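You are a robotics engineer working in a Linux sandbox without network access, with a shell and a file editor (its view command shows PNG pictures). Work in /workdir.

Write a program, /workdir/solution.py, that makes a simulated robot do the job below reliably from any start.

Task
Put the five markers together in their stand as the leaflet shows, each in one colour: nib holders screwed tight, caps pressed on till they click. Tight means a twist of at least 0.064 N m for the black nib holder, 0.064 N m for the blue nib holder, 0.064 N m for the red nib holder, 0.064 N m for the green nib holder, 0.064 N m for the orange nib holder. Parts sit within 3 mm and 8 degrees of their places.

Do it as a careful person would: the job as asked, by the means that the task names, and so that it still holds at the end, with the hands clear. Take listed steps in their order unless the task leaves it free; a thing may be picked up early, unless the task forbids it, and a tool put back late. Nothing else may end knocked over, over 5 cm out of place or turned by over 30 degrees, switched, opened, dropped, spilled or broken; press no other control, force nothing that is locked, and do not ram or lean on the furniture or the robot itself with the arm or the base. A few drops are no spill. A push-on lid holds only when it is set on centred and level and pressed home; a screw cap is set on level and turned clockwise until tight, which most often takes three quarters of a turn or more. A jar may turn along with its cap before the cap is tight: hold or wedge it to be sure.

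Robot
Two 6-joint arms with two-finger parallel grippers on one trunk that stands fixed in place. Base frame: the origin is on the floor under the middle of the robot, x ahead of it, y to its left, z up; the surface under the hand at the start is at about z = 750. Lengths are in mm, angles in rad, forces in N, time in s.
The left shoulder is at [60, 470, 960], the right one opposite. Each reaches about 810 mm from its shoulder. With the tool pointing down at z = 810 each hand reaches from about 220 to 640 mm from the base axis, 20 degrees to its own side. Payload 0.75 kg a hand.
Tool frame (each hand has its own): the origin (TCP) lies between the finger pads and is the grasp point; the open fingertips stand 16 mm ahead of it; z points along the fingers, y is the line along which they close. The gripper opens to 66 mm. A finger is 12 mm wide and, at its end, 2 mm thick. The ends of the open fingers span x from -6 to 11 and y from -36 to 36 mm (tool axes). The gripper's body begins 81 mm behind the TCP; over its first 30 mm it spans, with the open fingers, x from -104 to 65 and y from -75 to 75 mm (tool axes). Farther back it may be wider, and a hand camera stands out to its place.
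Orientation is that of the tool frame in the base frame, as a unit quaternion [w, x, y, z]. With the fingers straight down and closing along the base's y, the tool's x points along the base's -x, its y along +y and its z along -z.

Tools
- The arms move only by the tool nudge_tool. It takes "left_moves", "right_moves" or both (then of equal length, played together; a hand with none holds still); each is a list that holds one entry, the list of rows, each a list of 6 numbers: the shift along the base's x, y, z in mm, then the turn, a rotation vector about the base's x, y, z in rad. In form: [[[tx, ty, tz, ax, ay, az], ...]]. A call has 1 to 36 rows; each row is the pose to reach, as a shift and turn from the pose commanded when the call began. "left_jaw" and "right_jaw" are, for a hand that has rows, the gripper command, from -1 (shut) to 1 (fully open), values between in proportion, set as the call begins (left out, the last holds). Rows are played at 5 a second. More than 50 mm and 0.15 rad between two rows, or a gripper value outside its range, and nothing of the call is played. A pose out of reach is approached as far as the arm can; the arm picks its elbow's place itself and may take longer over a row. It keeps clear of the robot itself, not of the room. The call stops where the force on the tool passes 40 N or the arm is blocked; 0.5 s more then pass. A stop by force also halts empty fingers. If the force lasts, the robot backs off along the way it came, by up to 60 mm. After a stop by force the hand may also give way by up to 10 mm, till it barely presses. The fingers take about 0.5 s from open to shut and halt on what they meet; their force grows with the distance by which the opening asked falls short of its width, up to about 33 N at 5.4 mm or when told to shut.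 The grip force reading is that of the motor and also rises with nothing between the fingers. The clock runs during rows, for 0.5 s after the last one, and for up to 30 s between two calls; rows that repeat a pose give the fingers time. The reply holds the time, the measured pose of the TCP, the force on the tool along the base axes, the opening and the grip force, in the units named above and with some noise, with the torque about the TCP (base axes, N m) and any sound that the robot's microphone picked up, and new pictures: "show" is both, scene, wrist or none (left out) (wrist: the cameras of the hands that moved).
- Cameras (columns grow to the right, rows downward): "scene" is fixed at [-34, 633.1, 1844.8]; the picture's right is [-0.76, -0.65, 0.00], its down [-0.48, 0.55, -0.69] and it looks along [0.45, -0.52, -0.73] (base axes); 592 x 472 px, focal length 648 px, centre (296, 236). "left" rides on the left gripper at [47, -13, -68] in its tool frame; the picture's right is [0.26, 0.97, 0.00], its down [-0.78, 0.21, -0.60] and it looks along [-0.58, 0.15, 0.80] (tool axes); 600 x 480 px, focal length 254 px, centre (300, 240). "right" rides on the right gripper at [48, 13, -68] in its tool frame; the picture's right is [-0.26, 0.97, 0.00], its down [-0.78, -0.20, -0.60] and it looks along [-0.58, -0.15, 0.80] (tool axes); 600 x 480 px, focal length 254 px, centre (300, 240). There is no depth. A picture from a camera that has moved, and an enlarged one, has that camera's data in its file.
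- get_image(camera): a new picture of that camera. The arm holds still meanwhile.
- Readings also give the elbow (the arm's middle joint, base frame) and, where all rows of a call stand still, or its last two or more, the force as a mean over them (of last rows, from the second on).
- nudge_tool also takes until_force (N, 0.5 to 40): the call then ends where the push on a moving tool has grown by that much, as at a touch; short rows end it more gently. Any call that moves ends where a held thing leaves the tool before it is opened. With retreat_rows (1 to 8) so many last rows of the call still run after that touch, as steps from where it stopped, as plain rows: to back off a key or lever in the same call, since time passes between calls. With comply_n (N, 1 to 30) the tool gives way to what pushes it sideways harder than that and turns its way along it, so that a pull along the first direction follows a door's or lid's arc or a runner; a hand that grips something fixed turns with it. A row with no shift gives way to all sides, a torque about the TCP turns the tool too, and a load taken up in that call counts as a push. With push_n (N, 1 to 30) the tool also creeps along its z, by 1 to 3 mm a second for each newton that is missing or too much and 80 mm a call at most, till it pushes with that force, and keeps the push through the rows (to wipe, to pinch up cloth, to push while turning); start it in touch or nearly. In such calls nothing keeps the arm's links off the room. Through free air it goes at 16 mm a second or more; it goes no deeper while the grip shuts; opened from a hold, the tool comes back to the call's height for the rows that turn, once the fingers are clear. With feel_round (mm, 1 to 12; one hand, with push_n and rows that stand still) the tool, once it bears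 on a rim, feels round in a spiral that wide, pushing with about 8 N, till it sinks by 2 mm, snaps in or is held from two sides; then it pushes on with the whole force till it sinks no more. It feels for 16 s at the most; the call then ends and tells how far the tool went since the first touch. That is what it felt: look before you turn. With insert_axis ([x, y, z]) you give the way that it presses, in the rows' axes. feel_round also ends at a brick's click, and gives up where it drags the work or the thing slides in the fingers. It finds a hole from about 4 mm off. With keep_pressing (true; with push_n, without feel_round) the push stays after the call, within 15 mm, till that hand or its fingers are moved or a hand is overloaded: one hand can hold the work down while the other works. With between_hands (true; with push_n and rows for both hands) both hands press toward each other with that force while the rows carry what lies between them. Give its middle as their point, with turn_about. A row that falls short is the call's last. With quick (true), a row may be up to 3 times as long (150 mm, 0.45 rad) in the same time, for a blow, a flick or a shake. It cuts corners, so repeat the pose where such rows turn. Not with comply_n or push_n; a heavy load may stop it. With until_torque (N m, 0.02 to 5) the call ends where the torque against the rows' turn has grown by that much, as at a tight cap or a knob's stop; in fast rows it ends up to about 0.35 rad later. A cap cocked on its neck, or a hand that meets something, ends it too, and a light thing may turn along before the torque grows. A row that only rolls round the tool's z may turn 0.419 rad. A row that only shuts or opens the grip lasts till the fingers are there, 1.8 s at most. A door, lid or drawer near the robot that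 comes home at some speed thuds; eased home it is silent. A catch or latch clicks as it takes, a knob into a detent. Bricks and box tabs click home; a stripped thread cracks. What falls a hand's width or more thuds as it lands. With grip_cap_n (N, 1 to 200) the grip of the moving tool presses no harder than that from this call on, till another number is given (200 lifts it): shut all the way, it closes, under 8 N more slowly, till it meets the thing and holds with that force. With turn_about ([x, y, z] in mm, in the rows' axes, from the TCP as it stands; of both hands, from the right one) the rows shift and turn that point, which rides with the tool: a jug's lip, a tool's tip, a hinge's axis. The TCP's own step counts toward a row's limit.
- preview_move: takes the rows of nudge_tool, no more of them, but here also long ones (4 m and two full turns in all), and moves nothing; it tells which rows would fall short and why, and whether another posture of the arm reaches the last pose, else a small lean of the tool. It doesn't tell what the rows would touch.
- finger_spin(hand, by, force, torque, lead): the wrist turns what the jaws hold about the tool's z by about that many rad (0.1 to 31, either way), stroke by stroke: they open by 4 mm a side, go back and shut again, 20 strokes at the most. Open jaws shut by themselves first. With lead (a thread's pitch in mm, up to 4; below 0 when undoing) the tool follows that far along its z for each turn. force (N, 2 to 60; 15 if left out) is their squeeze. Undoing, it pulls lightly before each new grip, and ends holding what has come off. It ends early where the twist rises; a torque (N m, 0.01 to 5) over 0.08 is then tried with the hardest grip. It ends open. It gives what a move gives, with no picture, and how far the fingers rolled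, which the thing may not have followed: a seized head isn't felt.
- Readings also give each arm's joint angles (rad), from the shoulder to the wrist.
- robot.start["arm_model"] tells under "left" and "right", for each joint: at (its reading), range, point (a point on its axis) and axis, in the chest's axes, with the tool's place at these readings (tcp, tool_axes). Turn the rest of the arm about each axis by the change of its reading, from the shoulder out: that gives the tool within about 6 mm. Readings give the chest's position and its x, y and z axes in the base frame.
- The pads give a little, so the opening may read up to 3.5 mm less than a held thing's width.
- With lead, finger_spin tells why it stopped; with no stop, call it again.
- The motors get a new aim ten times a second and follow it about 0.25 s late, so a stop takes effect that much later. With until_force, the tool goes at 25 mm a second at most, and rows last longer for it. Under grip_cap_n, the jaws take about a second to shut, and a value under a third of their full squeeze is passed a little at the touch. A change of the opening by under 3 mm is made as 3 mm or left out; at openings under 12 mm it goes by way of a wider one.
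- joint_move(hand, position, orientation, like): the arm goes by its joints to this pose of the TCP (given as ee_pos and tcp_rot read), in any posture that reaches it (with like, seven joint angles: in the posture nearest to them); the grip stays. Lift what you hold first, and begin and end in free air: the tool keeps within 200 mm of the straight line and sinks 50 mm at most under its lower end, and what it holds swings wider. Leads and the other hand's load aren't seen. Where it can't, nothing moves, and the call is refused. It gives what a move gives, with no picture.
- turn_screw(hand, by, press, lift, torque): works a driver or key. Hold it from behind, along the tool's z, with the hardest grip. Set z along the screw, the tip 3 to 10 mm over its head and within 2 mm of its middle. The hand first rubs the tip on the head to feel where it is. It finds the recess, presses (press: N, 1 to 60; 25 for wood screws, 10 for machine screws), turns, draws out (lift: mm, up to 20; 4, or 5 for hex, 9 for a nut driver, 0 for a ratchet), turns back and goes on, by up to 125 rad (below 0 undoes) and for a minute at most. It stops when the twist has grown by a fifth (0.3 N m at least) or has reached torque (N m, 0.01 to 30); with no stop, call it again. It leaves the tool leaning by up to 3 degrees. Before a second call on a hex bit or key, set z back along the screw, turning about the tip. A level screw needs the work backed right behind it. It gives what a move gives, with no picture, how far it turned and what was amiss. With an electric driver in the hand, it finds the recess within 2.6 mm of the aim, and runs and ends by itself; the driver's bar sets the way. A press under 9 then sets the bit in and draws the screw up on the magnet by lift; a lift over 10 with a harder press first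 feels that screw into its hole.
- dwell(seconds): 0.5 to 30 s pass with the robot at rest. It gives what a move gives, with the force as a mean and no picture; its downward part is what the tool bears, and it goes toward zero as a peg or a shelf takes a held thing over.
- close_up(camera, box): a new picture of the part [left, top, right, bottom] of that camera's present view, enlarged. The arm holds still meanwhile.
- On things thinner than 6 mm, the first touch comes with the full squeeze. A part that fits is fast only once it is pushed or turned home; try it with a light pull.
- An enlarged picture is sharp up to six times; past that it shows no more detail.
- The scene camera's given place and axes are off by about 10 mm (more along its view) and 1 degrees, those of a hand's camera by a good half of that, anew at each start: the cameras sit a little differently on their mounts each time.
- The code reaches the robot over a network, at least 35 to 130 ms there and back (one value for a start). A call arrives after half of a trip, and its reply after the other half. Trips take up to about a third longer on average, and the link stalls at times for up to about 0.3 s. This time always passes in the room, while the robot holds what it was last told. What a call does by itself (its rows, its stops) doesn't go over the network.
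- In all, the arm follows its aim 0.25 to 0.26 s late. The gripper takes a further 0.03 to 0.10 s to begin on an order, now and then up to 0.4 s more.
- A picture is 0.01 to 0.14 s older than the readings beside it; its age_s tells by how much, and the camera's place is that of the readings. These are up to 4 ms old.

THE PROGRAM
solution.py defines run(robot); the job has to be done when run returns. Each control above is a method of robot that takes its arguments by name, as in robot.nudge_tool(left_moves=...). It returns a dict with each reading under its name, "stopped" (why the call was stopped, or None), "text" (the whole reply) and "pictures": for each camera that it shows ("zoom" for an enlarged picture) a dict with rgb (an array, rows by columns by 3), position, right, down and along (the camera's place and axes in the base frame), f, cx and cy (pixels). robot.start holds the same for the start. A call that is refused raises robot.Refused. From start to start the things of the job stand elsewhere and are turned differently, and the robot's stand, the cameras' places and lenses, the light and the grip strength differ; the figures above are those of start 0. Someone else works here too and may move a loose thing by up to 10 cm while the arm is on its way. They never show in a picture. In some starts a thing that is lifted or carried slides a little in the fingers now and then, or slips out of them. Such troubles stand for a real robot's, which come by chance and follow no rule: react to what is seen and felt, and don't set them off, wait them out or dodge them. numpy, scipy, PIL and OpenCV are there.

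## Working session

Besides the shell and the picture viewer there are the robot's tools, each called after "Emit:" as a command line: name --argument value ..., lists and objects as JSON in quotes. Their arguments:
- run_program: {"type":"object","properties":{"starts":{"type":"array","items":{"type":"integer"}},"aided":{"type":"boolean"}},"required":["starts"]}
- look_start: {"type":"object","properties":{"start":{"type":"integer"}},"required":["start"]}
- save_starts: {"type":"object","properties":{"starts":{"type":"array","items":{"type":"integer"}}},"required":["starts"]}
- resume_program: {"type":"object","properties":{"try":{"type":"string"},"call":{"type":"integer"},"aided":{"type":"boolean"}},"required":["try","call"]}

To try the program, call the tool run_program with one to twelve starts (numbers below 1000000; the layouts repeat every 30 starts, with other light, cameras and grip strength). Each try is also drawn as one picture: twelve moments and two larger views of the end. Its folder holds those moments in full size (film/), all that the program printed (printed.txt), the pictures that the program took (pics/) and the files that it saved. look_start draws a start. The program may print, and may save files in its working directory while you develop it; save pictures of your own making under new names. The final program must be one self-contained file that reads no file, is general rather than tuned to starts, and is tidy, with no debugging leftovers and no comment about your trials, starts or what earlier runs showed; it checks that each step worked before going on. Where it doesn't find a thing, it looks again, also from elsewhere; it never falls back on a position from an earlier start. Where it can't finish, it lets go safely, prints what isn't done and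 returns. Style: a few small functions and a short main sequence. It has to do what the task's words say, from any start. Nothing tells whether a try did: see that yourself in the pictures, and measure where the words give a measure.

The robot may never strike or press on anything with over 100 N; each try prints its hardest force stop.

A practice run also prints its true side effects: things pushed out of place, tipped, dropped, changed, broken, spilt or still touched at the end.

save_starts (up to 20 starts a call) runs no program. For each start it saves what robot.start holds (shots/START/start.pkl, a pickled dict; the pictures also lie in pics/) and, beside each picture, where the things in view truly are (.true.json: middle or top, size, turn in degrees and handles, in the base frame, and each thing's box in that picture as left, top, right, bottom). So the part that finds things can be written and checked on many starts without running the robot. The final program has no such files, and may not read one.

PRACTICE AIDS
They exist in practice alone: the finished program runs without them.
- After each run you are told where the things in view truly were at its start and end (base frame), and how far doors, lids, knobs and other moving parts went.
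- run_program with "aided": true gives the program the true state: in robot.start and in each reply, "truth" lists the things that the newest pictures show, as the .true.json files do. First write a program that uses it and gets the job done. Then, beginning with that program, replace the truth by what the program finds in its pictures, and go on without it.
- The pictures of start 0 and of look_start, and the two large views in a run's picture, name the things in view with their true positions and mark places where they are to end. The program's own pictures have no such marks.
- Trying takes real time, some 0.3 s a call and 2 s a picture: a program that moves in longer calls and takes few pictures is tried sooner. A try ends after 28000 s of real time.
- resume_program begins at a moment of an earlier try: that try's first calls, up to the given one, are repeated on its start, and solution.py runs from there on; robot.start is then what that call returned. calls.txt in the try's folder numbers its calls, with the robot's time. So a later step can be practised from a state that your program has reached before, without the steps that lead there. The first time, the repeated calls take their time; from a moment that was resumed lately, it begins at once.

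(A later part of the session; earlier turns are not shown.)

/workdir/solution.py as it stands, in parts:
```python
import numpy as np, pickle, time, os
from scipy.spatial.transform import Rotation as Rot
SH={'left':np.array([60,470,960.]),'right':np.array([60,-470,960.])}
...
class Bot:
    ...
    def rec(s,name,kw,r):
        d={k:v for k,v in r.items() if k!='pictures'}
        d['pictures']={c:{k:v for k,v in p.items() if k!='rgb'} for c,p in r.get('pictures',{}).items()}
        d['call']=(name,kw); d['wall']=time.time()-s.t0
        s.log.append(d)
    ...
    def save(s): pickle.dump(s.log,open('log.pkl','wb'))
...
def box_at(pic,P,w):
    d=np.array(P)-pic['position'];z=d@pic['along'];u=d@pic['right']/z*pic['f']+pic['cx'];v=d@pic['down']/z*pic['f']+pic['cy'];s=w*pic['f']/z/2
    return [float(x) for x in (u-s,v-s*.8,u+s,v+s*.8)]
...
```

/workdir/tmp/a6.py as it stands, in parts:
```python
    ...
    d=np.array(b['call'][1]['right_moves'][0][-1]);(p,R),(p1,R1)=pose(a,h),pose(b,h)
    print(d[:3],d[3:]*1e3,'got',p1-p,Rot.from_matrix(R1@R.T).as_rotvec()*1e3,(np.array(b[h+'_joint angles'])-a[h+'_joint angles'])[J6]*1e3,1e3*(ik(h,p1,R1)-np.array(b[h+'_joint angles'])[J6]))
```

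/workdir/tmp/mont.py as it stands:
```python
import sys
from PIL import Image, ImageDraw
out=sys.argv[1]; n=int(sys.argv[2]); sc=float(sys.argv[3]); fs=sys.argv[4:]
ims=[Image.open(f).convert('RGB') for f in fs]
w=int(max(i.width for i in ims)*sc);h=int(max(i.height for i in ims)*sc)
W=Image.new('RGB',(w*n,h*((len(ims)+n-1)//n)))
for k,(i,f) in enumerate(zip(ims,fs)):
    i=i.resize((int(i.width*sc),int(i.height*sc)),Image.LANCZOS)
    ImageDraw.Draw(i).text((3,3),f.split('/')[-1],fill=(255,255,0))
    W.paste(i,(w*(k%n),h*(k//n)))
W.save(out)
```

```bash
cd /workdir; mkdir -p src
cat > src/a_geo.py <<'E'
import itertools

import cv2
import numpy as np
from numpy.linalg import inv, norm
from scipy.spatial.transform import Rotation

# ---------------------------------------------------------------- poses and kinematics

TABLE = 750.0
X, Y, Z = np.eye(3)
DEG = np.pi / 180
UPPER_ARM, FOREARM, HAND, ELBOW_BEND = 305.85, 300.0, 199.74, 0.196
SHOULDERS = {"left": (60.0, 470.0, 960.0), "right": (60.0, -470.0, 960.0)}


def shift(vector):
    """Pose or poses (4 x 4) that only shift."""
    vector = np.asarray(vector, float)
    pose = np.tile(np.eye(4), vector.shape[:-1] + (1, 1))
    pose[..., :3, 3] = vector
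    return pose


def turn(axis, angle=1.0):
    """Pose or poses that only turn."""
    vector = np.multiply.outer(angle, axis)
    pose = shift(0 * vector)
    pose[..., :3, :3] = Rotation.from_rotvec(vector.reshape(-1, 3)).as_matrix().reshape(vector.shape + (3,))
    return pose


def apply(pose, points):
    return points @ np.swapaxes(pose[..., :3, :3], -1, -2) + pose[..., None, :3, 3]


def moved(pose, step):
    """The pose after a shift and a turn about its own origin, both in base axes."""
    return shift(pose[:3, 3] + step[:3]) @ turn(step[3:6]) @ shift(-pose[:3, 3]) @ pose


def step_between(start, end):
    return np.r_[end[:3, 3] - start[:3, 3], Rotation.from_matrix(end[:3, :3] @ start[:3, :3].T).as_rotvec()]


def unit(vectors):
    return vectors / np.maximum(norm(vectors, axis=-1, keepdims=True), 1e-9)


def forward(q):
    """Tool pose as seen from the shoulder."""
    return (turn(Z, q[..., 0]) @ turn(Y, q[..., 1]) @ shift(UPPER_ARM * Z) @ turn(Y, q[..., 2]) @ shift(FOREARM * Z)
            @ turn(Z, q[..., 3]) @ turn(Y, q[..., 4]) @ turn(Z, q[..., 5]) @ shift(HAND * Z))


def backward(tool):
    """Joints (elbow up) for a tool pose seen from the shoulder; the elbow is straight if it is too far."""
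    wrist = tool[..., :3, 3] - HAND * tool[..., :3, 2]
    far = norm(wrist, axis=-1)
    elbow = np.arccos(np.clip((far ** 2 - UPPER_ARM ** 2 - FOREARM ** 2) / (2 * UPPER_ARM * FOREARM), -1, 1))
    lean = np.arccos(wrist[..., 2] / far) - np.arctan2(FOREARM * np.sin(elbow), UPPER_ARM + FOREARM * np.cos(elbow))
    waist = np.arctan2(wrist[..., 1], wrist[..., 0])
    m = turn(Y, -lean - elbow) @ turn(Z, -waist) @ tool
    return np.stack([waist, lean, elbow, np.arctan2(m[..., 1, 2], m[..., 0, 2]),
                     np.arccos(np.clip(m[..., 2, 2], -1, 1)), np.arctan2(m[..., 2, 1], -m[..., 2, 0])], -1)


def jacobian(q):
    tools = forward(q + np.vstack([np.zeros(6), 1e-5 * np.eye(6)]))
    return np.transpose([step_between(tools[0], tool) for tool in tools[1:]]) / 1e-5


def joint_room(q):
    """How far (rad) the joints are from their stops and from a straight elbow or wrist."""
    low, high = np.array([-2.0, -1.0, 0.2, -2.7, 0.25, -2.8]), np.array([2.0, 1.38, 2.6, 2.7, 2.0, 2.8])
    return np.minimum(q - low, high - q).min(-1)


E
cat > src/b_arm.py <<'E'
# ---------------------------------------------------------------- the arms

FULL_OPENING = 66.0
FRICTION_LAG = np.array([3, 13, 8, 3, 3, 3]) / 1000  # rad by which a moving joint trails its command
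STIFFNESS = np.array([150, 265, 227, 78, 80, 20]) * 1000.0  # N mm / rad


def finger_corners(opening, side):
    """Corners of one finger in the tool frame."""
    slices = ((16, -2, 8, 0, 1.5), (-32, -22, 22, 5.5, 22), (-52, -30, 28, 7.5, 27), (-74, -23, 19, 7.5, 28))
    return np.array([(x, side * (opening / 2 + y), z) for z, x0, x1, y0, y1 in slices
                     for x in (x0, x1) for y in (y0, y1)])


class Arm:
    """One arm. Joints and poses are the true ones: the readings put right by `errors`."""

    def __init__(self, robot, name):
        self.robot, self.name = robot, name
        self.side = 1 if name == "left" else -1
        self.errors = np.zeros(15)  # joint zeros, shoulder shift, camera shift and turn
        self.lag = np.zeros(6)  # commanded less measured joints
        self.read(robot.start)
        picture = robot.start["pictures"][name]
        camera = shift(picture["position"] - np.array(SHOULDERS[name]))
        camera[:3, :3] = np.transpose([picture[axis] for axis in ("right", "down", "along")])
        self.mount = moved(np.eye(4), step_between(np.eye(4), inv(forward(self.motors)) @ camera))

    def read(self, reply):
        value = {key[len(self.name) + 1:]: v for key, v in reply.items() if key.startswith(self.name)}
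        q = np.delete(value["joint angles"], 2) * [-self.side, 1, 1, -self.side, 1, -self.side]
        q += [0, ELBOW_BEND, -ELBOW_BEND, 0, 0, 0]
        miss = np.subtract(value["ee_pos"], SHOULDERS[self.name]) - forward(q)[:3, 3]
        self.motors = q + np.linalg.pinv(jacobian(q)[:3]) @ miss  # the TCP is read more finely than the joints
        self.opening, self.force, self.reply = value["gripper_width"], np.array(value["force"]), reply

    @property
    def joints(self):
        return self.motors + self.errors[:6]

    @property
    def tool(self):
        return self.tool_at(self.joints)

    def tool_at(self, q):
        return shift(SHOULDERS[self.name] + self.errors[6:9]) @ forward(q)

    def joints_for(self, tool):
        return backward(shift(-self.errors[6:9] - SHOULDERS[self.name]) @ tool)

    def camera(self, motors, errors):
        return shift(SHOULDERS[self.name] + errors[6:9]) @ forward(motors + errors[:6]) @ moved(self.mount, errors[9:])

    def play(self, path, opening=None, push=0.0, **options):
        """Play joint targets, one a row, leading each joint by its friction and bearing down with `push` N."""
        start, lag, aims = self.joints, np.clip(self.lag, -FRICTION_LAG, FRICTION_LAG), []
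        for before, q in zip([start, *path], path):
            lag = np.clip(lag + (q - before) * FRICTION_LAG / 0.001, -FRICTION_LAG, FRICTION_LAG)
            aims.append(q + lag - (push * jacobian(q)[2] / STIFFNESS if push else 0))
        commanded = forward(self.motors + self.lag)
        rows = [step_between(commanded, tool).tolist() for tool in forward(np.array(aims) - self.errors[:6])]
        if opening is not None:
            options[self.name + "_jaw"] = 2 * opening / FULL_OPENING - 1
        self.read(self.robot.nudge_tool(**{self.name + "_moves": [rows]}, **options))
        self.lag = aims[-1] - self.joints
        return lag

    def travel(self, path, **options):
        """Play joint targets in free air, where what a moved joint falls short by is an error in its lag."""
        for first in range(0, len(path), 35):
            start, piece = self.joints, path[first:first + 35]
            lag = self.play([*piece, piece[-1]], **options)
            self.lag = np.where(abs(self.joints - start) > 0.003, lag, np.clip(self.lag, -FRICTION_LAG, FRICTION_LAG))

    def line_to(self, tool, pace):
        """Joint targets along a straight line, `pace` mm apart."""
        start = self.tool
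        step = step_between(start, tool)
        count = int(max(norm(step[:3]), 300 * abs(self.joints_for(tool) - self.joints).max()) / pace) + 1
        return self.joints_for(np.array([moved(start, step * (k + 1) / count) for k in range(count)]))

    def move(self, tool, pace=25, within=None, **options):
        """Go straight to a tool pose and, if asked, correct until it is met within so many mm."""
        self.travel(self.line_to(tool, pace), **options)
        for _ in range(6 if within else 0):
            if norm(step_between(self.tool, tool) * [1, 1, 0.4, 60, 60, 30]) < within:
                break
            self.travel([self.joints_for(tool)])

    def look(self, around=None):
        """A picture from the hand, enlarged to just take in the given points."""
        camera = self.camera(self.motors, self.errors)
        if around is None:
            picture = self.robot.get_image(camera=self.name)["pictures"][self.name]
        else:
            whole = self.robot.start["pictures"][self.name]
            size = np.array(whole["rgb"].shape[1::-1])
            seen = np.clip(project(whole, apply(inv(camera), around)), 0, size)
            half = size * np.clip((np.ptp(seen, axis=0) / size).max(), 1 / 5, 1) / 2
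            middle = np.clip((seen.min(0) + seen.max(0)) / 2, half, size - half)
            box = np.r_[middle - half, middle + half].tolist()
            picture = self.robot.close_up(camera=self.name, box=box)["pictures"]["zoom"]
        view = View(picture, camera, self.motors)
        for side in (-1, 1):
            view.hide(apply(self.tool, finger_corners(self.opening, side)))
        return view


E
cat > src/c_view.py <<'E'
# ---------------------------------------------------------------- pictures and edge fitting

COLOURS = ("black", "blue", "red", "green", "orange")
HUES = {"blue": (218, 25), "red": (358, 12), "green": (125, 40), "orange": (22, 11)}  # middle and half width


def project(picture, points):
    return points[..., :2] / np.maximum(points[..., 2:], 1.0) * picture["f"] + (picture["cx"], picture["cy"])


def sample(image, pixels):
    flat = np.float32(np.clip(pixels, -9, 9999) - 0.5).reshape(-1, pixels.shape[-2], 2)
    return cv2.remap(image, flat, None, cv2.INTER_LINEAR).reshape(pixels.shape[:-1] + image.shape[2:])


class View:
    """A picture with its camera's true pose. `free` is 1 where nothing known blocks the sight."""

    def __init__(self, picture, camera, motors):
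        self.picture, self.camera, self.motors = picture, camera, motors
        self.rgb = cv2.GaussianBlur(np.float32(picture["rgb"]), (0, 0), 0.7)
        self.free = np.pad(np.ones(np.subtract(self.rgb.shape[:2], 8), np.float32), 4)

    def pixels(self, points):
        return project(self.picture, apply(inv(self.camera), points))

    def hide(self, corners):
        hull = cv2.convexHull(np.int32(self.pixels(corners)))
        cv2.fillConvexPoly(self.free, hull, 0)
        cv2.polylines(self.free, [hull], True, 0, int(self.picture["f"] / 40))

    def trace(self, edges, pose):
        """Pixels and normals of edges (rows of point, direction, sign) on a thing posed in the camera's frame."""
        pixels = project(self.picture, apply(pose, edges[:, :3]))
        along = unit(project(self.picture, apply(pose, edges[:, :3] + 0.1 * edges[:, 3:6])) - pixels)
        return pixels, along[..., ::-1] * (-1, 1)

    def match(self, edges, pose, reach):
        """For each edge, the strongest step in the picture within `reach` pixels: (points, pixels, normals)."""
        pixels, normals = self.trace(edges, pose)
        steps = np.arange(-reach - 2, reach + 3)
        lines = pixels[:, None] + steps[:, None] * normals[:, None]
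        profile = sum(sample(self.rgb, lines + k * normals[:, None, ::-1] * (1, -1)) for k in (-1, 0, 1)) / 3
        slope = profile[:, 2:] - profile[:, :-2]
        height = norm(slope, axis=2) * (edges[:, 6:7] * slope.sum(2) <= 0)
        best = (height * np.exp(-0.5 * (steps[1:-1] / reach) ** 2))[:, 1:-1].argmax(1) + 1
        before, peak, after = (height[np.arange(len(best)), best + k] for k in (-1, 0, 1))
        offset = steps[best + 1] + 0.5 * (after - before) / np.maximum(2 * peak - before - after, 1e-6)
        found = pixels + offset[:, None] * normals
        good = (peak >= np.maximum(before, after)) & (peak > 8) & (sample(self.free, found) > 0.99)
        return edges[good, :3], found[good], normals[good]


def fit(views, outline, place, guess, spread, reaches):
    """Adjust numbers so that a thing's outline meets the edges in the views.

    place(numbers) is the thing's pose in each camera's frame; spread is how far the numbers may be from zero.
    Returns the numbers and the misses of the matched edges in pixels.
    """
    numbers = np.array(guess, float)
    for reach in reaches:
        matches = [view.match(outline(inv(pose)[:3, 3]), pose, reach) for view, pose in zip(views, place(numbers))]

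        def misses(trial):
            return np.concatenate([((project(view.picture, apply(pose, points)) - found) * normals).sum(1)
                                   for view, pose, (points, found, normals) in zip(views, place(trial), matches)])

        miss = misses(numbers)
        slopes = np.transpose([misses(numbers + nudge / 100) - miss for nudge in np.diag(spread)]) * 100
        for _ in range(4):
            weighted = slopes.T * (2 / reach) ** 2 / (1 + (4 * miss / reach) ** 2)
            pull = weighted @ miss + numbers / spread
            numbers = numbers - spread * np.linalg.solve(weighted @ slopes + np.eye(len(spread)), pull)
            miss = misses(numbers)
    return numbers, miss


E
cat > src/d_stand.py <<'E'
# ---------------------------------------------------------------- the stand, and calibrating on it

SOCKETS = 58.0 * np.arange(2, -3, -1)  # along the stand's y
SOCKET_HALF, SOCKET_FLOOR = 11.4, 5.0
BLOCK, BASE = (23.85, 144.85, 35.0), (45.0, 155.0, 5.0)  # half length, half width, height
DOT_RADIUS = 8.85
DOTS = np.array([(-34.0, y, 5.7) for y in SOCKETS])
ARM_SPREAD = np.r_[np.array([1.5, 0.4, 0.4, 4, 4, 4]) * DEG, 8, 8, 4, 4, 4, 4, np.full(3, 0.4 * DEG)]


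def box_corners(half_x, half_y, height):
    return np.array([(x * half_x, y * half_y, z) for z in (height, 0) for x, y in ((-1, -1), (1, -1), (1, 1), (-1, 1))])


def loop_edges(corners, sign):
    """Edges along a polygon; sign is 1 if it is brighter inside, -1 if darker, 0 if either."""
    return [(*(a + (b - a) * t), *unit(b - a), sign) for a, b in zip(corners, np.roll(corners, -1, 0))
            for t in np.linspace(0, 1, int(1.3 * norm(b - a) ** 0.5) + 1)[1:-1]]


def stand_edges():
    ring = turn(Z, np.arange(16) * np.pi / 8)[:, :3, 0] * DOT_RADIUS / np.cos(np.pi / 16)
    edges = loop_edges(box_corners(*BLOCK)[:4], 0) + loop_edges(box_corners(*BASE)[:4], -1)
    for y, dot in zip(SOCKETS, DOTS):
        edges += loop_edges(box_corners(SOCKET_HALF, SOCKET_HALF, BLOCK[2])[:4] + y * Y, -1) + loop_edges(ring + dot, 1)
    return np.array(edges)


STAND_EDGES = stand_edges()


def stand_outline(eye):
    """The stand's edges without those behind its block and the base's rims that face the eye."""
    points, along = STAND_EDGES[:, :3], STAND_EDGES[:, 3:6]
    rays = (eye - points) / (eye - points)[:, 2:]
    passed = points + np.linspace(3, 30, 6)[:, None, None] * rays
    hidden = (abs(passed[..., :2]) < np.add(BLOCK[:2], 3)).all(2).any(0) & (points[:, 2] < BLOCK[2])
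    facing = (points[:, 2] == BASE[2]) & (np.cross(rays, along)[:, 2] > 0)
    return STAND_EDGES[~hidden & ~facing]


def find_dots(view):
    """Table positions of the best row of five white rings in a view, from left to right."""
    grid = np.stack(np.meshgrid(np.arange(330, 700), np.arange(-380, 380), TABLE + DOTS[0, 2], indexing="ij"), -1)[:, :, 0]
    plan = sample(view.rgb.min(2) * view.free, view.pixels(grid))
    radius = norm(np.mgrid[-12:13, -12:13], axis=0)
    ring = np.exp(-0.5 * (radius - DOT_RADIUS + 0.8) ** 2)
    plan = np.log(plan + 20)
    likeness = np.pad(cv2.matchTemplate(plan, np.float32(ring), cv2.TM_CCOEFF_NORMED), 12)
    peaks = np.argwhere((likeness == cv2.dilate(likeness, np.ones((15, 15)))) & (likeness > 0.25))
    peaks = peaks[np.argsort(-likeness[tuple(peaks.T)])[:40]]
    best, best_row = 0, None
    for a, b in itertools.permutations(peaks, 2):
        if a[1] - b[1] > 150 and 0.8 < norm(a - b) / np.ptp(SOCKETS) < 1.25:
            gaps = norm(np.linspace(a, b, 5)[:, None] - peaks, axis=2)
            row = peaks[gaps.argmin(1)]
            worth = likeness[tuple(row.T)].sum()
            if gaps.min(1).max() < 10 and worth > best:
                best, best_row = worth, grid[tuple(row.T)]
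    return best_row


def fit_stand(view, stand, reaches):
    """The stand's pose in a view's camera frame, starting from a base pose; None if its edges aren't there."""
    def place(step):
        return [inv(view.camera) @ moved(stand, step)]

    step, miss = fit([view], stand_outline, place, np.zeros(6), np.repeat([20, 0.1], 3), reaches)
    pixels, _ = view.trace(stand_outline(inv(place(step)[0])[:3, 3]), place(step)[0])
    expected = max(sample(view.free, pixels).sum(), 100)
    return place(step)[0] if (abs(miss) < 0.7).sum() > 0.55 * expected else None


def spot_stand(view):
    """The stand's pose in the camera's frame, with no guess of it."""
    dots = find_dots(view)
    if dots is None:
        return None
    eye = view.camera[:3, 3]
    rays = unit(dots - eye)
    # The row of known pitch that meets all five lines of sight.
    terms = np.vstack([np.kron([1, y / 100], np.eye(3) - np.outer(ray, ray)) for y, ray in zip(SOCKETS, rays)])
    row = np.linalg.svd(terms)[2][-1]
    middle, along = np.split(row * np.sign(row[4]) / norm(row[3:]), 2)
    stand = shift(eye + 100 * middle)
    across = unit(np.cross(along, Z))
    stand[:3, :3] = np.transpose([across, along, np.cross(across, along)])
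    return fit_stand(view, stand @ shift(-DOTS[2]), (6, 5, 4, 3, 2, 2))


def solve_arm(arm, views, seen, stand):
    """Set the arm's errors so that its camera sees the stand as it did in each view."""
    def place(errors):
        return [inv(arm.camera(view.motors, errors)) @ stand for view in views]

    def misses(scaled):
        steps = [step_between(a, b) * np.repeat([1, 100], 3) for a, b in zip(place(scaled * ARM_SPREAD), seen)]
        return np.concatenate(steps + [scaled])

    rough = least_squares(misses, arm.errors / ARM_SPREAD, loss="soft_l1", xtol=1e-3).x * ARM_SPREAD
    arm.errors, _ = fit(views, stand_outline, place, rough, ARM_SPREAD, (4, 2, 2))


E
sed -i 's/^from scipy.spatial/from scipy.optimize import least_squares\nfrom scipy.spatial/' src/a_geo.py
cat > dev/off.py <<'E'
import glob,pickle,json,sys,time,os
from PIL import Image
for f in sorted(glob.glob('/workdir/src/*.py')): exec(compile(open(f).read(),f,'exec'))
np.set_printoptions(suppress=True,linewidth=200,precision=2)
def loadpic(f):
    j=json.load(open(f[:-4]+'.json')); j['rgb']=np.array(Image.open(f).convert('RGB')); return j
class Fake:
    def __init__(s,start): s.start=start
    def get_image(s,camera): return {'pictures':{camera:s.pic}}
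E
cat > tmp/b1.py <<'E'
exec(open('dev/off.py').read())
for st in (5,13):
  D=f'runs/005_start{st}/';L=pickle.load(open(D+'log.pkl','rb'));stand=shift([517,0,750])
  for h in ('left','right'):
    rb=Fake(L[0]);arm=Arm(rb,h);fs=sorted(glob.glob(D+f'pics/*_{h}.png'));ls=[l for l in L if h in l['pictures']];V=[];S=[];t=time.time()
    for f,l in list(zip(fs,ls))[1:]:
        arm.read(l);rb.pic=loadpic(f);v=arm.look();s=spot_stand(v);print('.' if s is not None else ('x' if find_dots(v) is not None else '-'),end='')
        if s is not None:V.append(v);S.append(s)
    print(time.time()-t);solve_arm(arm,V,S,stand);e=arm.errors.copy();U=np.r_[[57.3]*6,[1]*6,[57.3]*3];print(e*U,time.time()-t)
    qs=[arm.joints_for(shift([x,y*arm.side,z])@turn(Z,-hd*arm.side)@turn(Y,np.pi-tl)) for x,y,z,hd,tl in ((517,0,850,0,.8),(517,-60,850,.8,.8),(700,400,780,0,.7),(400,240,820,0,.5))]
    ref=[arm.camera(q-e[:6],e)@shift([0,0,85]) for q in qs]
    for k in range(3):
        arm.errors=0*e;solve_arm(arm,V[k::4],S[k::4],stand);print('  ',len(V[k::4]),((arm.errors-e)*U)[9:],[step_between(r,arm.camera(q-e[:6],arm.errors)@shift([0,0,85]))[:3].round(1).tolist() for r,q in zip(ref,qs)])
    arm.errors=e;arm.read(ls[0]);rb.pic=loadpic(fs[0]);v=arm.look();im=cv2.resize((255*(rb.pic['rgb']/255)**.6).astype('uint8')[130:330,150:450],None,fx=3,fy=3,interpolation=cv2.INTER_CUBIC)
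    for sd in (1,-1): cv2.polylines(im,[cv2.convexHull(np.int32((v.pixels(apply(arm.tool,finger_corners(arm.opening,sd)))-[150,130])*3))],True,(0,255,0),1)
    Image.fromarray(im).save(f'tmp/o_{st}{h}.png')
E
rm -f tmp/o_*; python3 tmp/b1.py;  python3 tmp/mont.py tmp/m.png 2 .8 tmp/o_*
```

```text
.-..x...xxxx...-..-x-...-x-..x......3.0433404445648193
[ 0.97 -0.26  0.09 -3.26  1.49 -2.27  6.69  3.3  -1.3   0.73 -1.77  3.24 -0.25 -0.77 -0.01] 3.847501516342163
   6 [-0.71 -0.06 -0.68  0.02  0.15 -0.  ] [[0.1, 0.2, 0.4], [0.1, 0.0, 0.2], [0.5, 0.6, 0.0], [1.1, -0.3, -0.2]]
   6 [-10.04  -6.22  -3.83   1.12   0.46   0.09] [[10.7, 1.8, 1.8], [5.0, 1.8, 1.1], [-1.7, 4.5, 1.6], [3.8, 0.4, 2.7]]
   5 [ 1.    5.9   0.58 -0.41 -0.68 -0.01] [[17.8, 29.2, 2.4], [26.5, 22.3, -4.6], [-23.1, 36.2, -3.4], [-0.2, 18.0, 2.4]]
...x...-.............-xx-x---......-2.711862802505493
[-0.08  0.45 -0.47 -0.05 -1.94 -1.02 -6.93  0.52  0.78  1.68  5.05 -2.78 -0.02 -0.14 -0.05] 3.7909629344940186
   7 [-0.39  0.11  0.66  0.02  0.08 -0.  ] [[0.2, -0.1, 0.7], [-0.1, 0.3, 0.8], [0.3, -0.1, 0.6], [-0.1, -0.2, -0.1]]
   6 [-1.03  0.93  1.02  0.19  0.15 -0.01] [[0.8, -0.3, 0.5], [-0.2, 0.5, 0.8], [2.6, -0.1, 0.5], [1.8, -0.5, -0.4]]
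   6 [-0.34  0.17 -0.36  0.03 -0.03 -0.  ] [[0.0, 0.1, 0.0], [-0.1, 0.1, 0.1], [0.3, 0.2, 0.0], [0.2, -0.1, -0.6]]
..-x--.-xxx-.-.-.x---...-x---..xx---3.0364584922790527
[-2.1   0.61 -0.32  6.48  0.24 -1.43  3.45 -3.48  0.31 -2.77  0.4   0.53  0.22 -0.32 -0.01] 3.528327703475952
   3 [-0.74  0.83 -2.58  0.05  0.03 -0.01] [[-2.5, -0.9, 0.1], [-1.8, 0.0, -0.2], [-1.9, -0.9, -0.1], [-1.6, -0.8, -0.1]]
   3 [ 1.76  1.4  -1.79 -0.36  0.17 -0.01] [[-2.5, -1.6, -2.0], [0.6, 0.6, -0.2], [-4.3, -0.4, -0.0], [-5.4, -1.4, -1.2]]
   3 [ 0.08  0.37  1.19  0.07  0.08 -0.  ] [[0.5, -0.6, 0.7], [0.8, -0.7, 0.9], [-2.1, 1.0, 0.6], [-2.1, -1.0, -1.3]]
...-.-.-...........----x---.....-...2.7600808143615723
[-0.34 -0.28 -0.04  1.2  -0.94 -4.34 -1.64 -0.93 -3.35  4.58 -1.17 -4.78  0.36  0.36 -0.03] 3.6900930404663086
   6 [ 0.35 -0.23 -0.51  0.04 -0.12  0.01] [[-0.9, 0.0, -0.4], [-0.7, -0.3, -0.6], [-0.3, 0.4, -0.4], [-0.3, -0.1, 0.3]]
   6 [ 0.13 -0.08 -0.38 -0.   -0.03  0.  ] [[-0.5, -0.2, -0.6], [-0.4, -0.3, -0.8], [-0.1, -0.2, -0.6], [0.3, 0.1, 0.4]]
   6 [ 0.72 -0.82 -0.03 -0.1  -0.15  0.01] [[-0.0, 0.1, -0.1], [0.8, -0.1, -0.3], [-2.2, -0.3, -0.1], [-1.7, 0.2, -0.1]]
```

View /workdir/tmp/m.png

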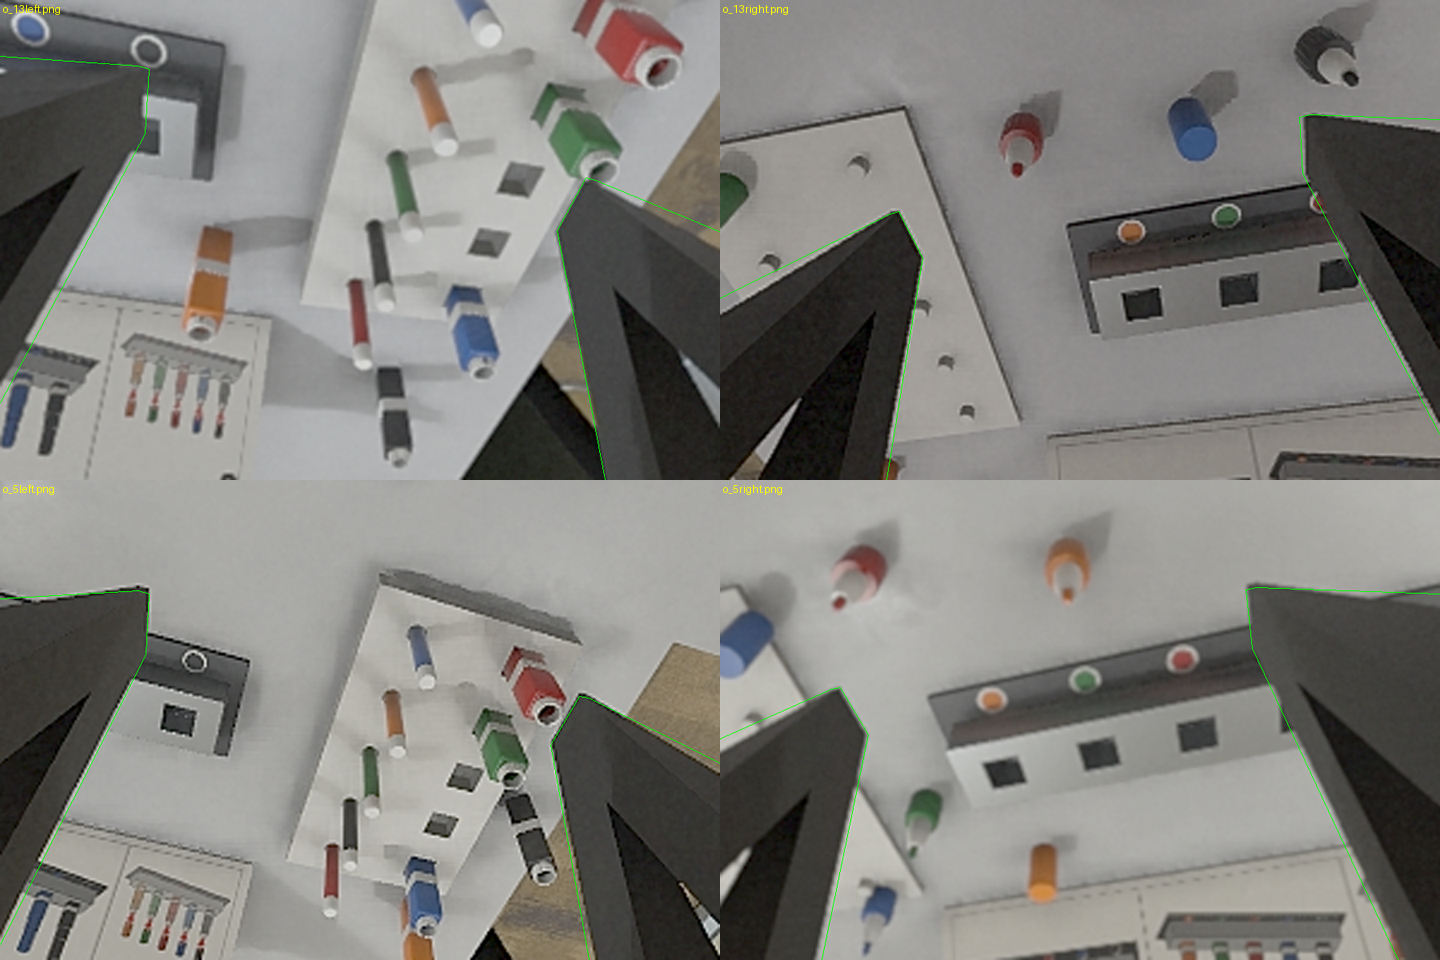

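```bash
cd /workdir; python3 -c "
from PIL import Image; import numpy as np
A='runs/002_start6/pics/';B='runs/005_start6/pics/'
C=[(B+'013_zoom.png',(65,205,175,420),4),(A+'007_zoom.png',(410,72,520,260),4),(A+'008_zoom.png',(270,170,345,295),6),(A+'008_zoom.png',(445,258,520,370),6)]
W=Image.new('RGB',(1780,860));x=0
for f,b,s in C:
    i=Image.open(f).convert('RGB').crop(b);i=i.resize((i.width*s,i.height*s),Image.BICUBIC);W.paste(i,(x,0));x+=i.width
Image.fromarray(((np.array(W)/255)**.7*255).astype('uint8')).save('tmp/m.png')"
```

```text
(no output)
```

View /workdir/tmp/m.png

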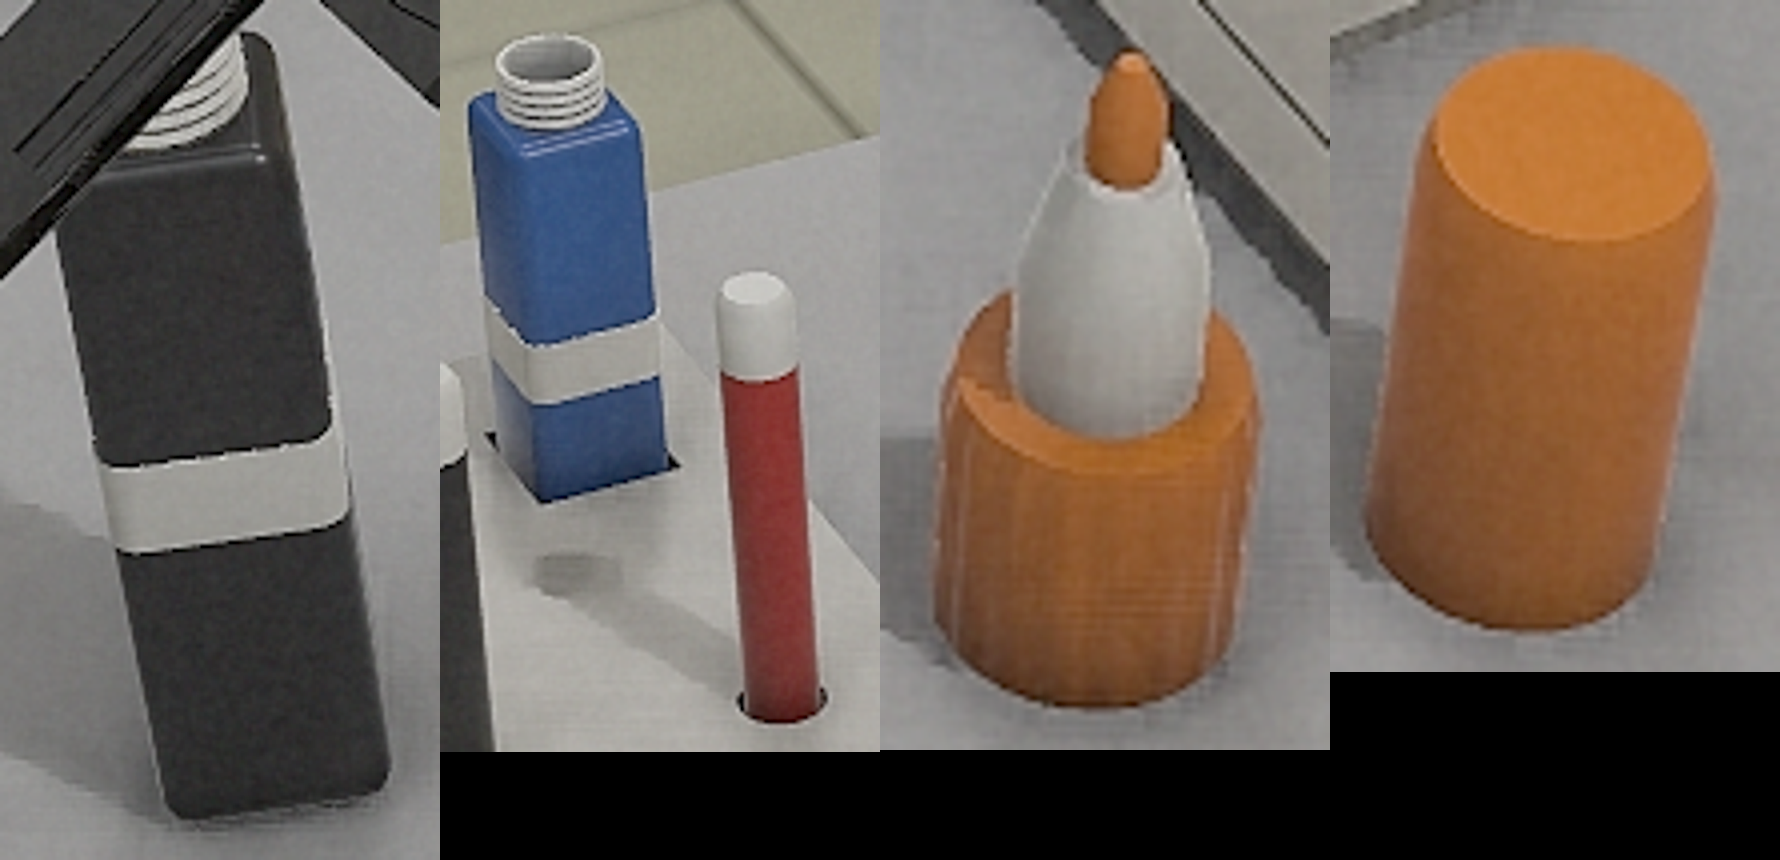

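```bash
cd /workdir; cat > src/e_parts.py <<'E'
# ---------------------------------------------------------------- the parts' shapes

WHITE, OWN, HOLLOW = 1, 2, 3
# Rings from the foot up: height, half length of the flats, radius, and what the surface above looks like.
PROFILES = {
    "barrel": ((0, 0, 0, OWN), (0, 8.5, 1.5, OWN), (1, 8.5, 2.5, OWN), (36, 8.5, 2.5, WHITE), (46, 8.5, 2.5, OWN),
               (78.5, 8.5, 2.5, OWN), (80, 8.5, 1, OWN), (80, 0, 8.7, WHITE), (88, 0, 8.7, WHITE), (88, 0, 7, HOLLOW),
               (88, 0, 0, 0)),
    "cartridge": ((0, 0, 0, OWN), (0, 0, 5, OWN), (2, 0, 6, OWN), (76, 0, 6, WHITE), (88, 0, 6, WHITE),
                  (90, 0, 4.5, WHITE), (90, 0, 0, 0)),
    "nib holder": ((0, 0, 0, OWN), (0, 0, 11.2, OWN), (20, 0, 11.2, OWN), (23, 0, 10.5, OWN), (23, 0, 7.2, WHITE),
                   (36, 0, 7, WHITE), (45, 0, 4.2, WHITE), (45, 0, 2.8, OWN), (51, 0, 2.8, OWN), (55, 0, 1.2, OWN),
                   (55, 0, 0, 0)),
    "cap": ((0, 0, 0, OWN), (0, 0, 10.5, OWN), (36, 0, 10.5, OWN), (39, 0, 9.6, OWN), (39, 0, 0, 0)),
}


class Shape:
    """A part as a mesh of rings."""

    def __init__(self, profile):
        self.profile = profile = np.array(profile, float)
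        rings = [np.r_[a[:3] + (b - a)[:3] * t, a[3]] for a, b in zip(profile, profile[1:])
                 for t in np.linspace(0, 1, int((b[0] - a[0]) / 3.3) + 1, endpoint=False)]
        height, flat, radius, looks = np.array(rings + [profile[-1]]).T[..., None, None]
        around = turn(Z, np.arange(97) * np.pi / 48)[:, :2, 0]
        rim = (flat + radius + 1e-3) * around / abs(around).max(1, keepdims=True)
        core = np.clip(rim, -flat, flat)
        self.mesh = mesh = np.dstack([core + radius * unit(rim - core), height + 0 * rim[..., :1]])
        self.normals = np.cross(mesh[1:, 1:] - mesh[:-1, :-1], mesh[1:, :-1] - mesh[:-1, 1:])
        self.levels = (self.normals * mesh[:-1, :-1]).sum(2)
        self.looks = looks[:-1, 0]
        self.length, self.radius = profile[-1, 0], (profile[:, 1] + profile[:, 2]).max()
        self.hull = mesh[np.isin(height.ravel(), profile[:, 0]), :96:12].reshape(-1, 3)

    def distance(self, points):
        """Roughly how far points in the part's frame are from it (below zero inside)."""
        flat, radius = (np.interp(points[..., 2:], self.profile[:, 0], self.profile[:, k]) for k in (1, 2))
        sideways = norm(np.maximum(abs(points[..., :2]) - flat, 0), axis=-1) - radius[..., 0]
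        return np.maximum(sideways, abs(points[..., 2] - self.length / 2) - self.length / 2)

    def outline(self, eye, bare=(-1, 999)):
        """Edges seen from the eye between two heights: point, direction, 0, and the side that has the colour."""
        mesh, looks = self.mesh, self.looks * (self.normals @ eye > self.levels)
        edges = []
        for start, end, inner, outer in ((mesh[:-1, 1:], mesh[1:, 1:], looks, np.roll(looks, -1, 1)),
                                         (mesh[1:-1, 1::4], mesh[1:-1, 2::4], looks[1:, 1::4], looks[:-1, 1::4])):
            on = inner != outer
            side = (inner[on] == OWN) * 1.0 - (outer[on] == OWN)
            edges.append(np.c_[(start[on] + end[on]) / 2, unit(end[on] - start[on]), 0 * side, side])
        edges = np.vstack(edges)
        passed = edges[:, :3] + unit(eye - edges[:, :3]) * np.array([2, 4, 7, 11, 16, 23, 32, 45])[:, None, None]
        return edges[(self.distance(passed) > -0.4).all(0) & (edges[:, 2] > bare[0]) & (edges[:, 2] < bare[1])]


SHAPES = {kind: Shape(profile) for kind, profile in PROFILES.items()}


E
cat >> dev/off.py <<'E'
def overlay(v,shape,pose,bare=(-1,999),size=300,pad=12,raw=False):
    E=shape.outline((inv(pose)@v.camera)[:3,3],bare);px,n=v.trace(E,inv(v.camera)@pose);c=(px.min(0)+px.max(0))/2;r=np.ptp(px,axis=0).max()/2+pad;s=size/2/r
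    M=np.array([[s,0,-(c[0]-r-.5)*s-.5],[0,s,-(c[1]-r-.5)*s-.5]]);im=cv2.warpAffine((255*(v.picture['rgb']/255)**.75).astype('uint8'),M,(size,size),flags=cv2.INTER_CUBIC)
    if not raw:
      for u,f in zip((px-c+r)*s,sample(v.free,px)): cv2.circle(im,(int(np.clip(u[0],-9,9999)),int(np.clip(u[1],-9,9999))),1,(0,255,255) if f>.99 else (255,0,255),-1)
    return im
def sheet(ims,fn,n=6):
    ims=list(ims);ims+=[0*ims[0]]*(-len(ims)%n);Image.fromarray(np.vstack([np.hstack(ims[i:i+n]) for i in range(0,len(ims),n)])).save(fn)
def truth0(s):
    T={}
    for c in ('scene','left','right'):
        for t in json.load(open(f'/workdir/shots/{s%30}/pics/000_{c}.true.json'))['things']: T[t['name'].replace('ink ','').replace('marker ','')]=t
    return T
E
cat > tmp/b2.py <<'E'
exec(open('dev/off.py').read())
ALL={}
for st in (5,13):
  D=f'runs/005_start{st}/';L=pickle.load(open(D+'log.pkl','rb'));stand=shift([517,0,750]);ALL[st]=[];P=pickle.load(open(f'tmp/pnp_{st}.pkl','rb'))
  for h in ('left','right'):
    rb=Fake(L[0]);arm=Arm(rb,h);V=[];S=[]
    for p in P:
        if p['h']!=h or p['ok'].sum()<130: continue
        arm.read(p['l']);rb.pic=loadpic(p['f']);V.append(arm.look());c=shift(p['p0']+p['x'][:3]);c[:3,:3]=p['R0']@Rotation.from_rotvec(p['x'][3:]/57.3).as_matrix();S.append(inv(c))
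    solve_arm(arm,V,S,stand)
    for v in V:v.camera=arm.camera(v.motors,arm.errors)
    ALL[st]+=V
pickle.dump({k:[(v.picture,v.camera,v.free>0) for v in V] for k,V in ALL.items()},open('tmp/views.pkl','wb'))
E
cat > tmp/b3.py <<'E'
exec(open('dev/off.py').read())
ALL={}
for k,V in pickle.load(open('tmp/views.pkl','rb')).items():
    ALL[k]=[]
    for p,c,f in V: v=View(p,c,None);v.free=np.float32(f);ALL[k].append(v)
MK={'barrel':(lambda g:((0,0,0,2),(0,g[0]-g[1],g[1]-g[7],2),(g[7],g[0]-g[1],g[1],2),(g[2],g[0]-g[1],g[1],1),(g[3],g[0]-g[1],g[1],2),(g[4]-1.5,g[0]-g[1],g[1],2),(g[4],g[0]-g[1],g[1]-1.5,2),(g[4],0,g[5],1),(g[8],0,g[5],1),(g[8],0,g[6],3),(g[8],0,0,0)),[11,2.5,36,46,80,8.7,7,1.,88]),
'cartridge':(lambda g:((0,0,0,2),(0,0,5,2),(2,0,g[0],2),(g[1],0,g[0],1),(g[2]-2,0,g[0],1),(g[2],0,g[3],1),(g[2],0,0,0)),[6,76,90,4.5]),
'nib holder':(lambda g:((0,0,0,2),(0,0,g[0],2),(g[1]-3,0,g[0],2),(g[1],0,g[2],2),(g[1],0,g[3],1),(36,0,g[4],1),(g[5],0,g[6],1),(g[5],0,g[7],2),(51,0,g[7],2),(g[8],0,1.2,2),(g[8],0,0,0)),[11.2,23,10.5,7.2,7,45,4.2,2.8,55]),
'cap':(lambda g:((0,0,0,2),(0,0,g[0],2),(g[1]-3,0,g[0],2),(g[1],0,g[2],2),(g[1],0,0,0)),[10.5,39,9.6])}
ims=[]
for kind,(mk,g) in MK.items():
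    g=np.array(g,float);O=[]
    for st,V in ALL.items():
        for n,t in truth0(st).items():
            if not n.endswith(kind):continue
            z=t['foot_top_z'][0];pose=shift([*t['centre'][:2],z])@turn(Z,t['yaw']*DEG);bare=(21,999) if z==755 else (-1,999)
            W=[v for v in V if sample(v.free,v.pixels(apply(pose,SHAPES[kind].hull))).mean()>.95 and norm(v.camera[:3,3]-pose[:3,3])<380]
            if len(W)>=4 and z!=758:O.append([n,st,pose,bare,W,pose.copy()])
    for reach in (7,5,4,3,2,2,2):
        sh=Shape(mk(g));A=[];B=[]
        for o in O:
            n,st,pose,bare,W,_=o;x,m=fit(W,lambda e:sh.outline(e,bare),lambda x:[inv(v.camera)@moved(pose,x) for v in W],np.zeros(6),np.array([9,9,.01,1e-4,1e-4,.1 if kind=='barrel' else 1e-4]),(reach,reach));o[2]=pose=moved(pose,x)
            for v in W:
                T=inv(v.camera)@pose;P,F,N=v.match(sh.outline(inv(T)[:3,3],bare),T,reach);r=((project(v.picture,apply(T,P))-F)*N).sum(1)
                # move each point with its place on the profile
                pr=np.array(mk(g));tt=np.linspace(0,len(pr)-1,(len(pr)-1)*40+1);d=lambda pr:np.array([np.interp(tt,np.arange(len(pr)),pr[:,k]) for k in range(3)]).T;q=d(pr)
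                i=np.hypot(P[:,None,2]-q[:,0],norm(np.maximum(abs(P[:,None,:2])-q[:,1:2],0),axis=2)-q[:,2]).argmin(1);J=[]
                core=np.clip(P[:,:2],-q[i,1:2],q[i,1:2])
                for e in np.eye(len(g)):
                    dq=(d(np.array(mk(g+.01*e)))-q)[i];P2=P+np.c_[core/np.maximum(q[i,1:2],1e-6)*dq[:,1:2]+unit(P[:,:2]-core)*dq[:,2:],dq[:,0]]
                    J.append((((project(v.picture,apply(T,P2))-F)*N).sum(1)-r)*100)
                A.append(np.array(J).T);B.append(r)
        A=np.vstack(A);B=np.concatenate(B);w=1/(1+(3*B/reach)**2);g=g-np.linalg.solve(A.T@(A*w[:,None])+.3*np.eye(len(g)),A.T@(w*B))
    print(kind,len(O),g,np.median(abs(B)));print([(o[1],(o[2]-o[5])[:2,3].round(1).tolist()) for o in O])
    for o in O[::max(1,len(O)//3)][:3]: ims.append(overlay(min(o[4],key=lambda v:norm(v.camera[:3,3]-o[2][:3,3])),sh,o[2],o[3]))
sheet(ims,'tmp/m.png')
E
python3 tmp/b2.py; python3 tmp/b3.py
```

```text
barrel 1 [10.61  2.43 33.25 44.36 78.86  8.09  6.48 -0.02 86.57] 0.2569313049316396
[(13, [2.2, -0.0])]
cartridge 6 [ 5.59 76.99 89.44  4.44] 0.25508949160574645
[(5, [2.1, 0.4]), (5, [2.5, 0.6]), (5, [1.9, 0.2]), (13, [2.0, -0.3]), (13, [1.8, -0.4]), (13, [2.4, 0.1])]
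nib holder 3 [11.31 23.9  10.51  7.28  6.7  44.99  3.29  2.59 53.51] 0.24881526827811387
[(5, [2.0, -0.2]), (13, [2.4, -0.2]), (13, [1.9, -0.1])]
cap 1 [10.26 38.61  9.24] 0.21766076982020688
[(13, [1.9, 0.4])]
```

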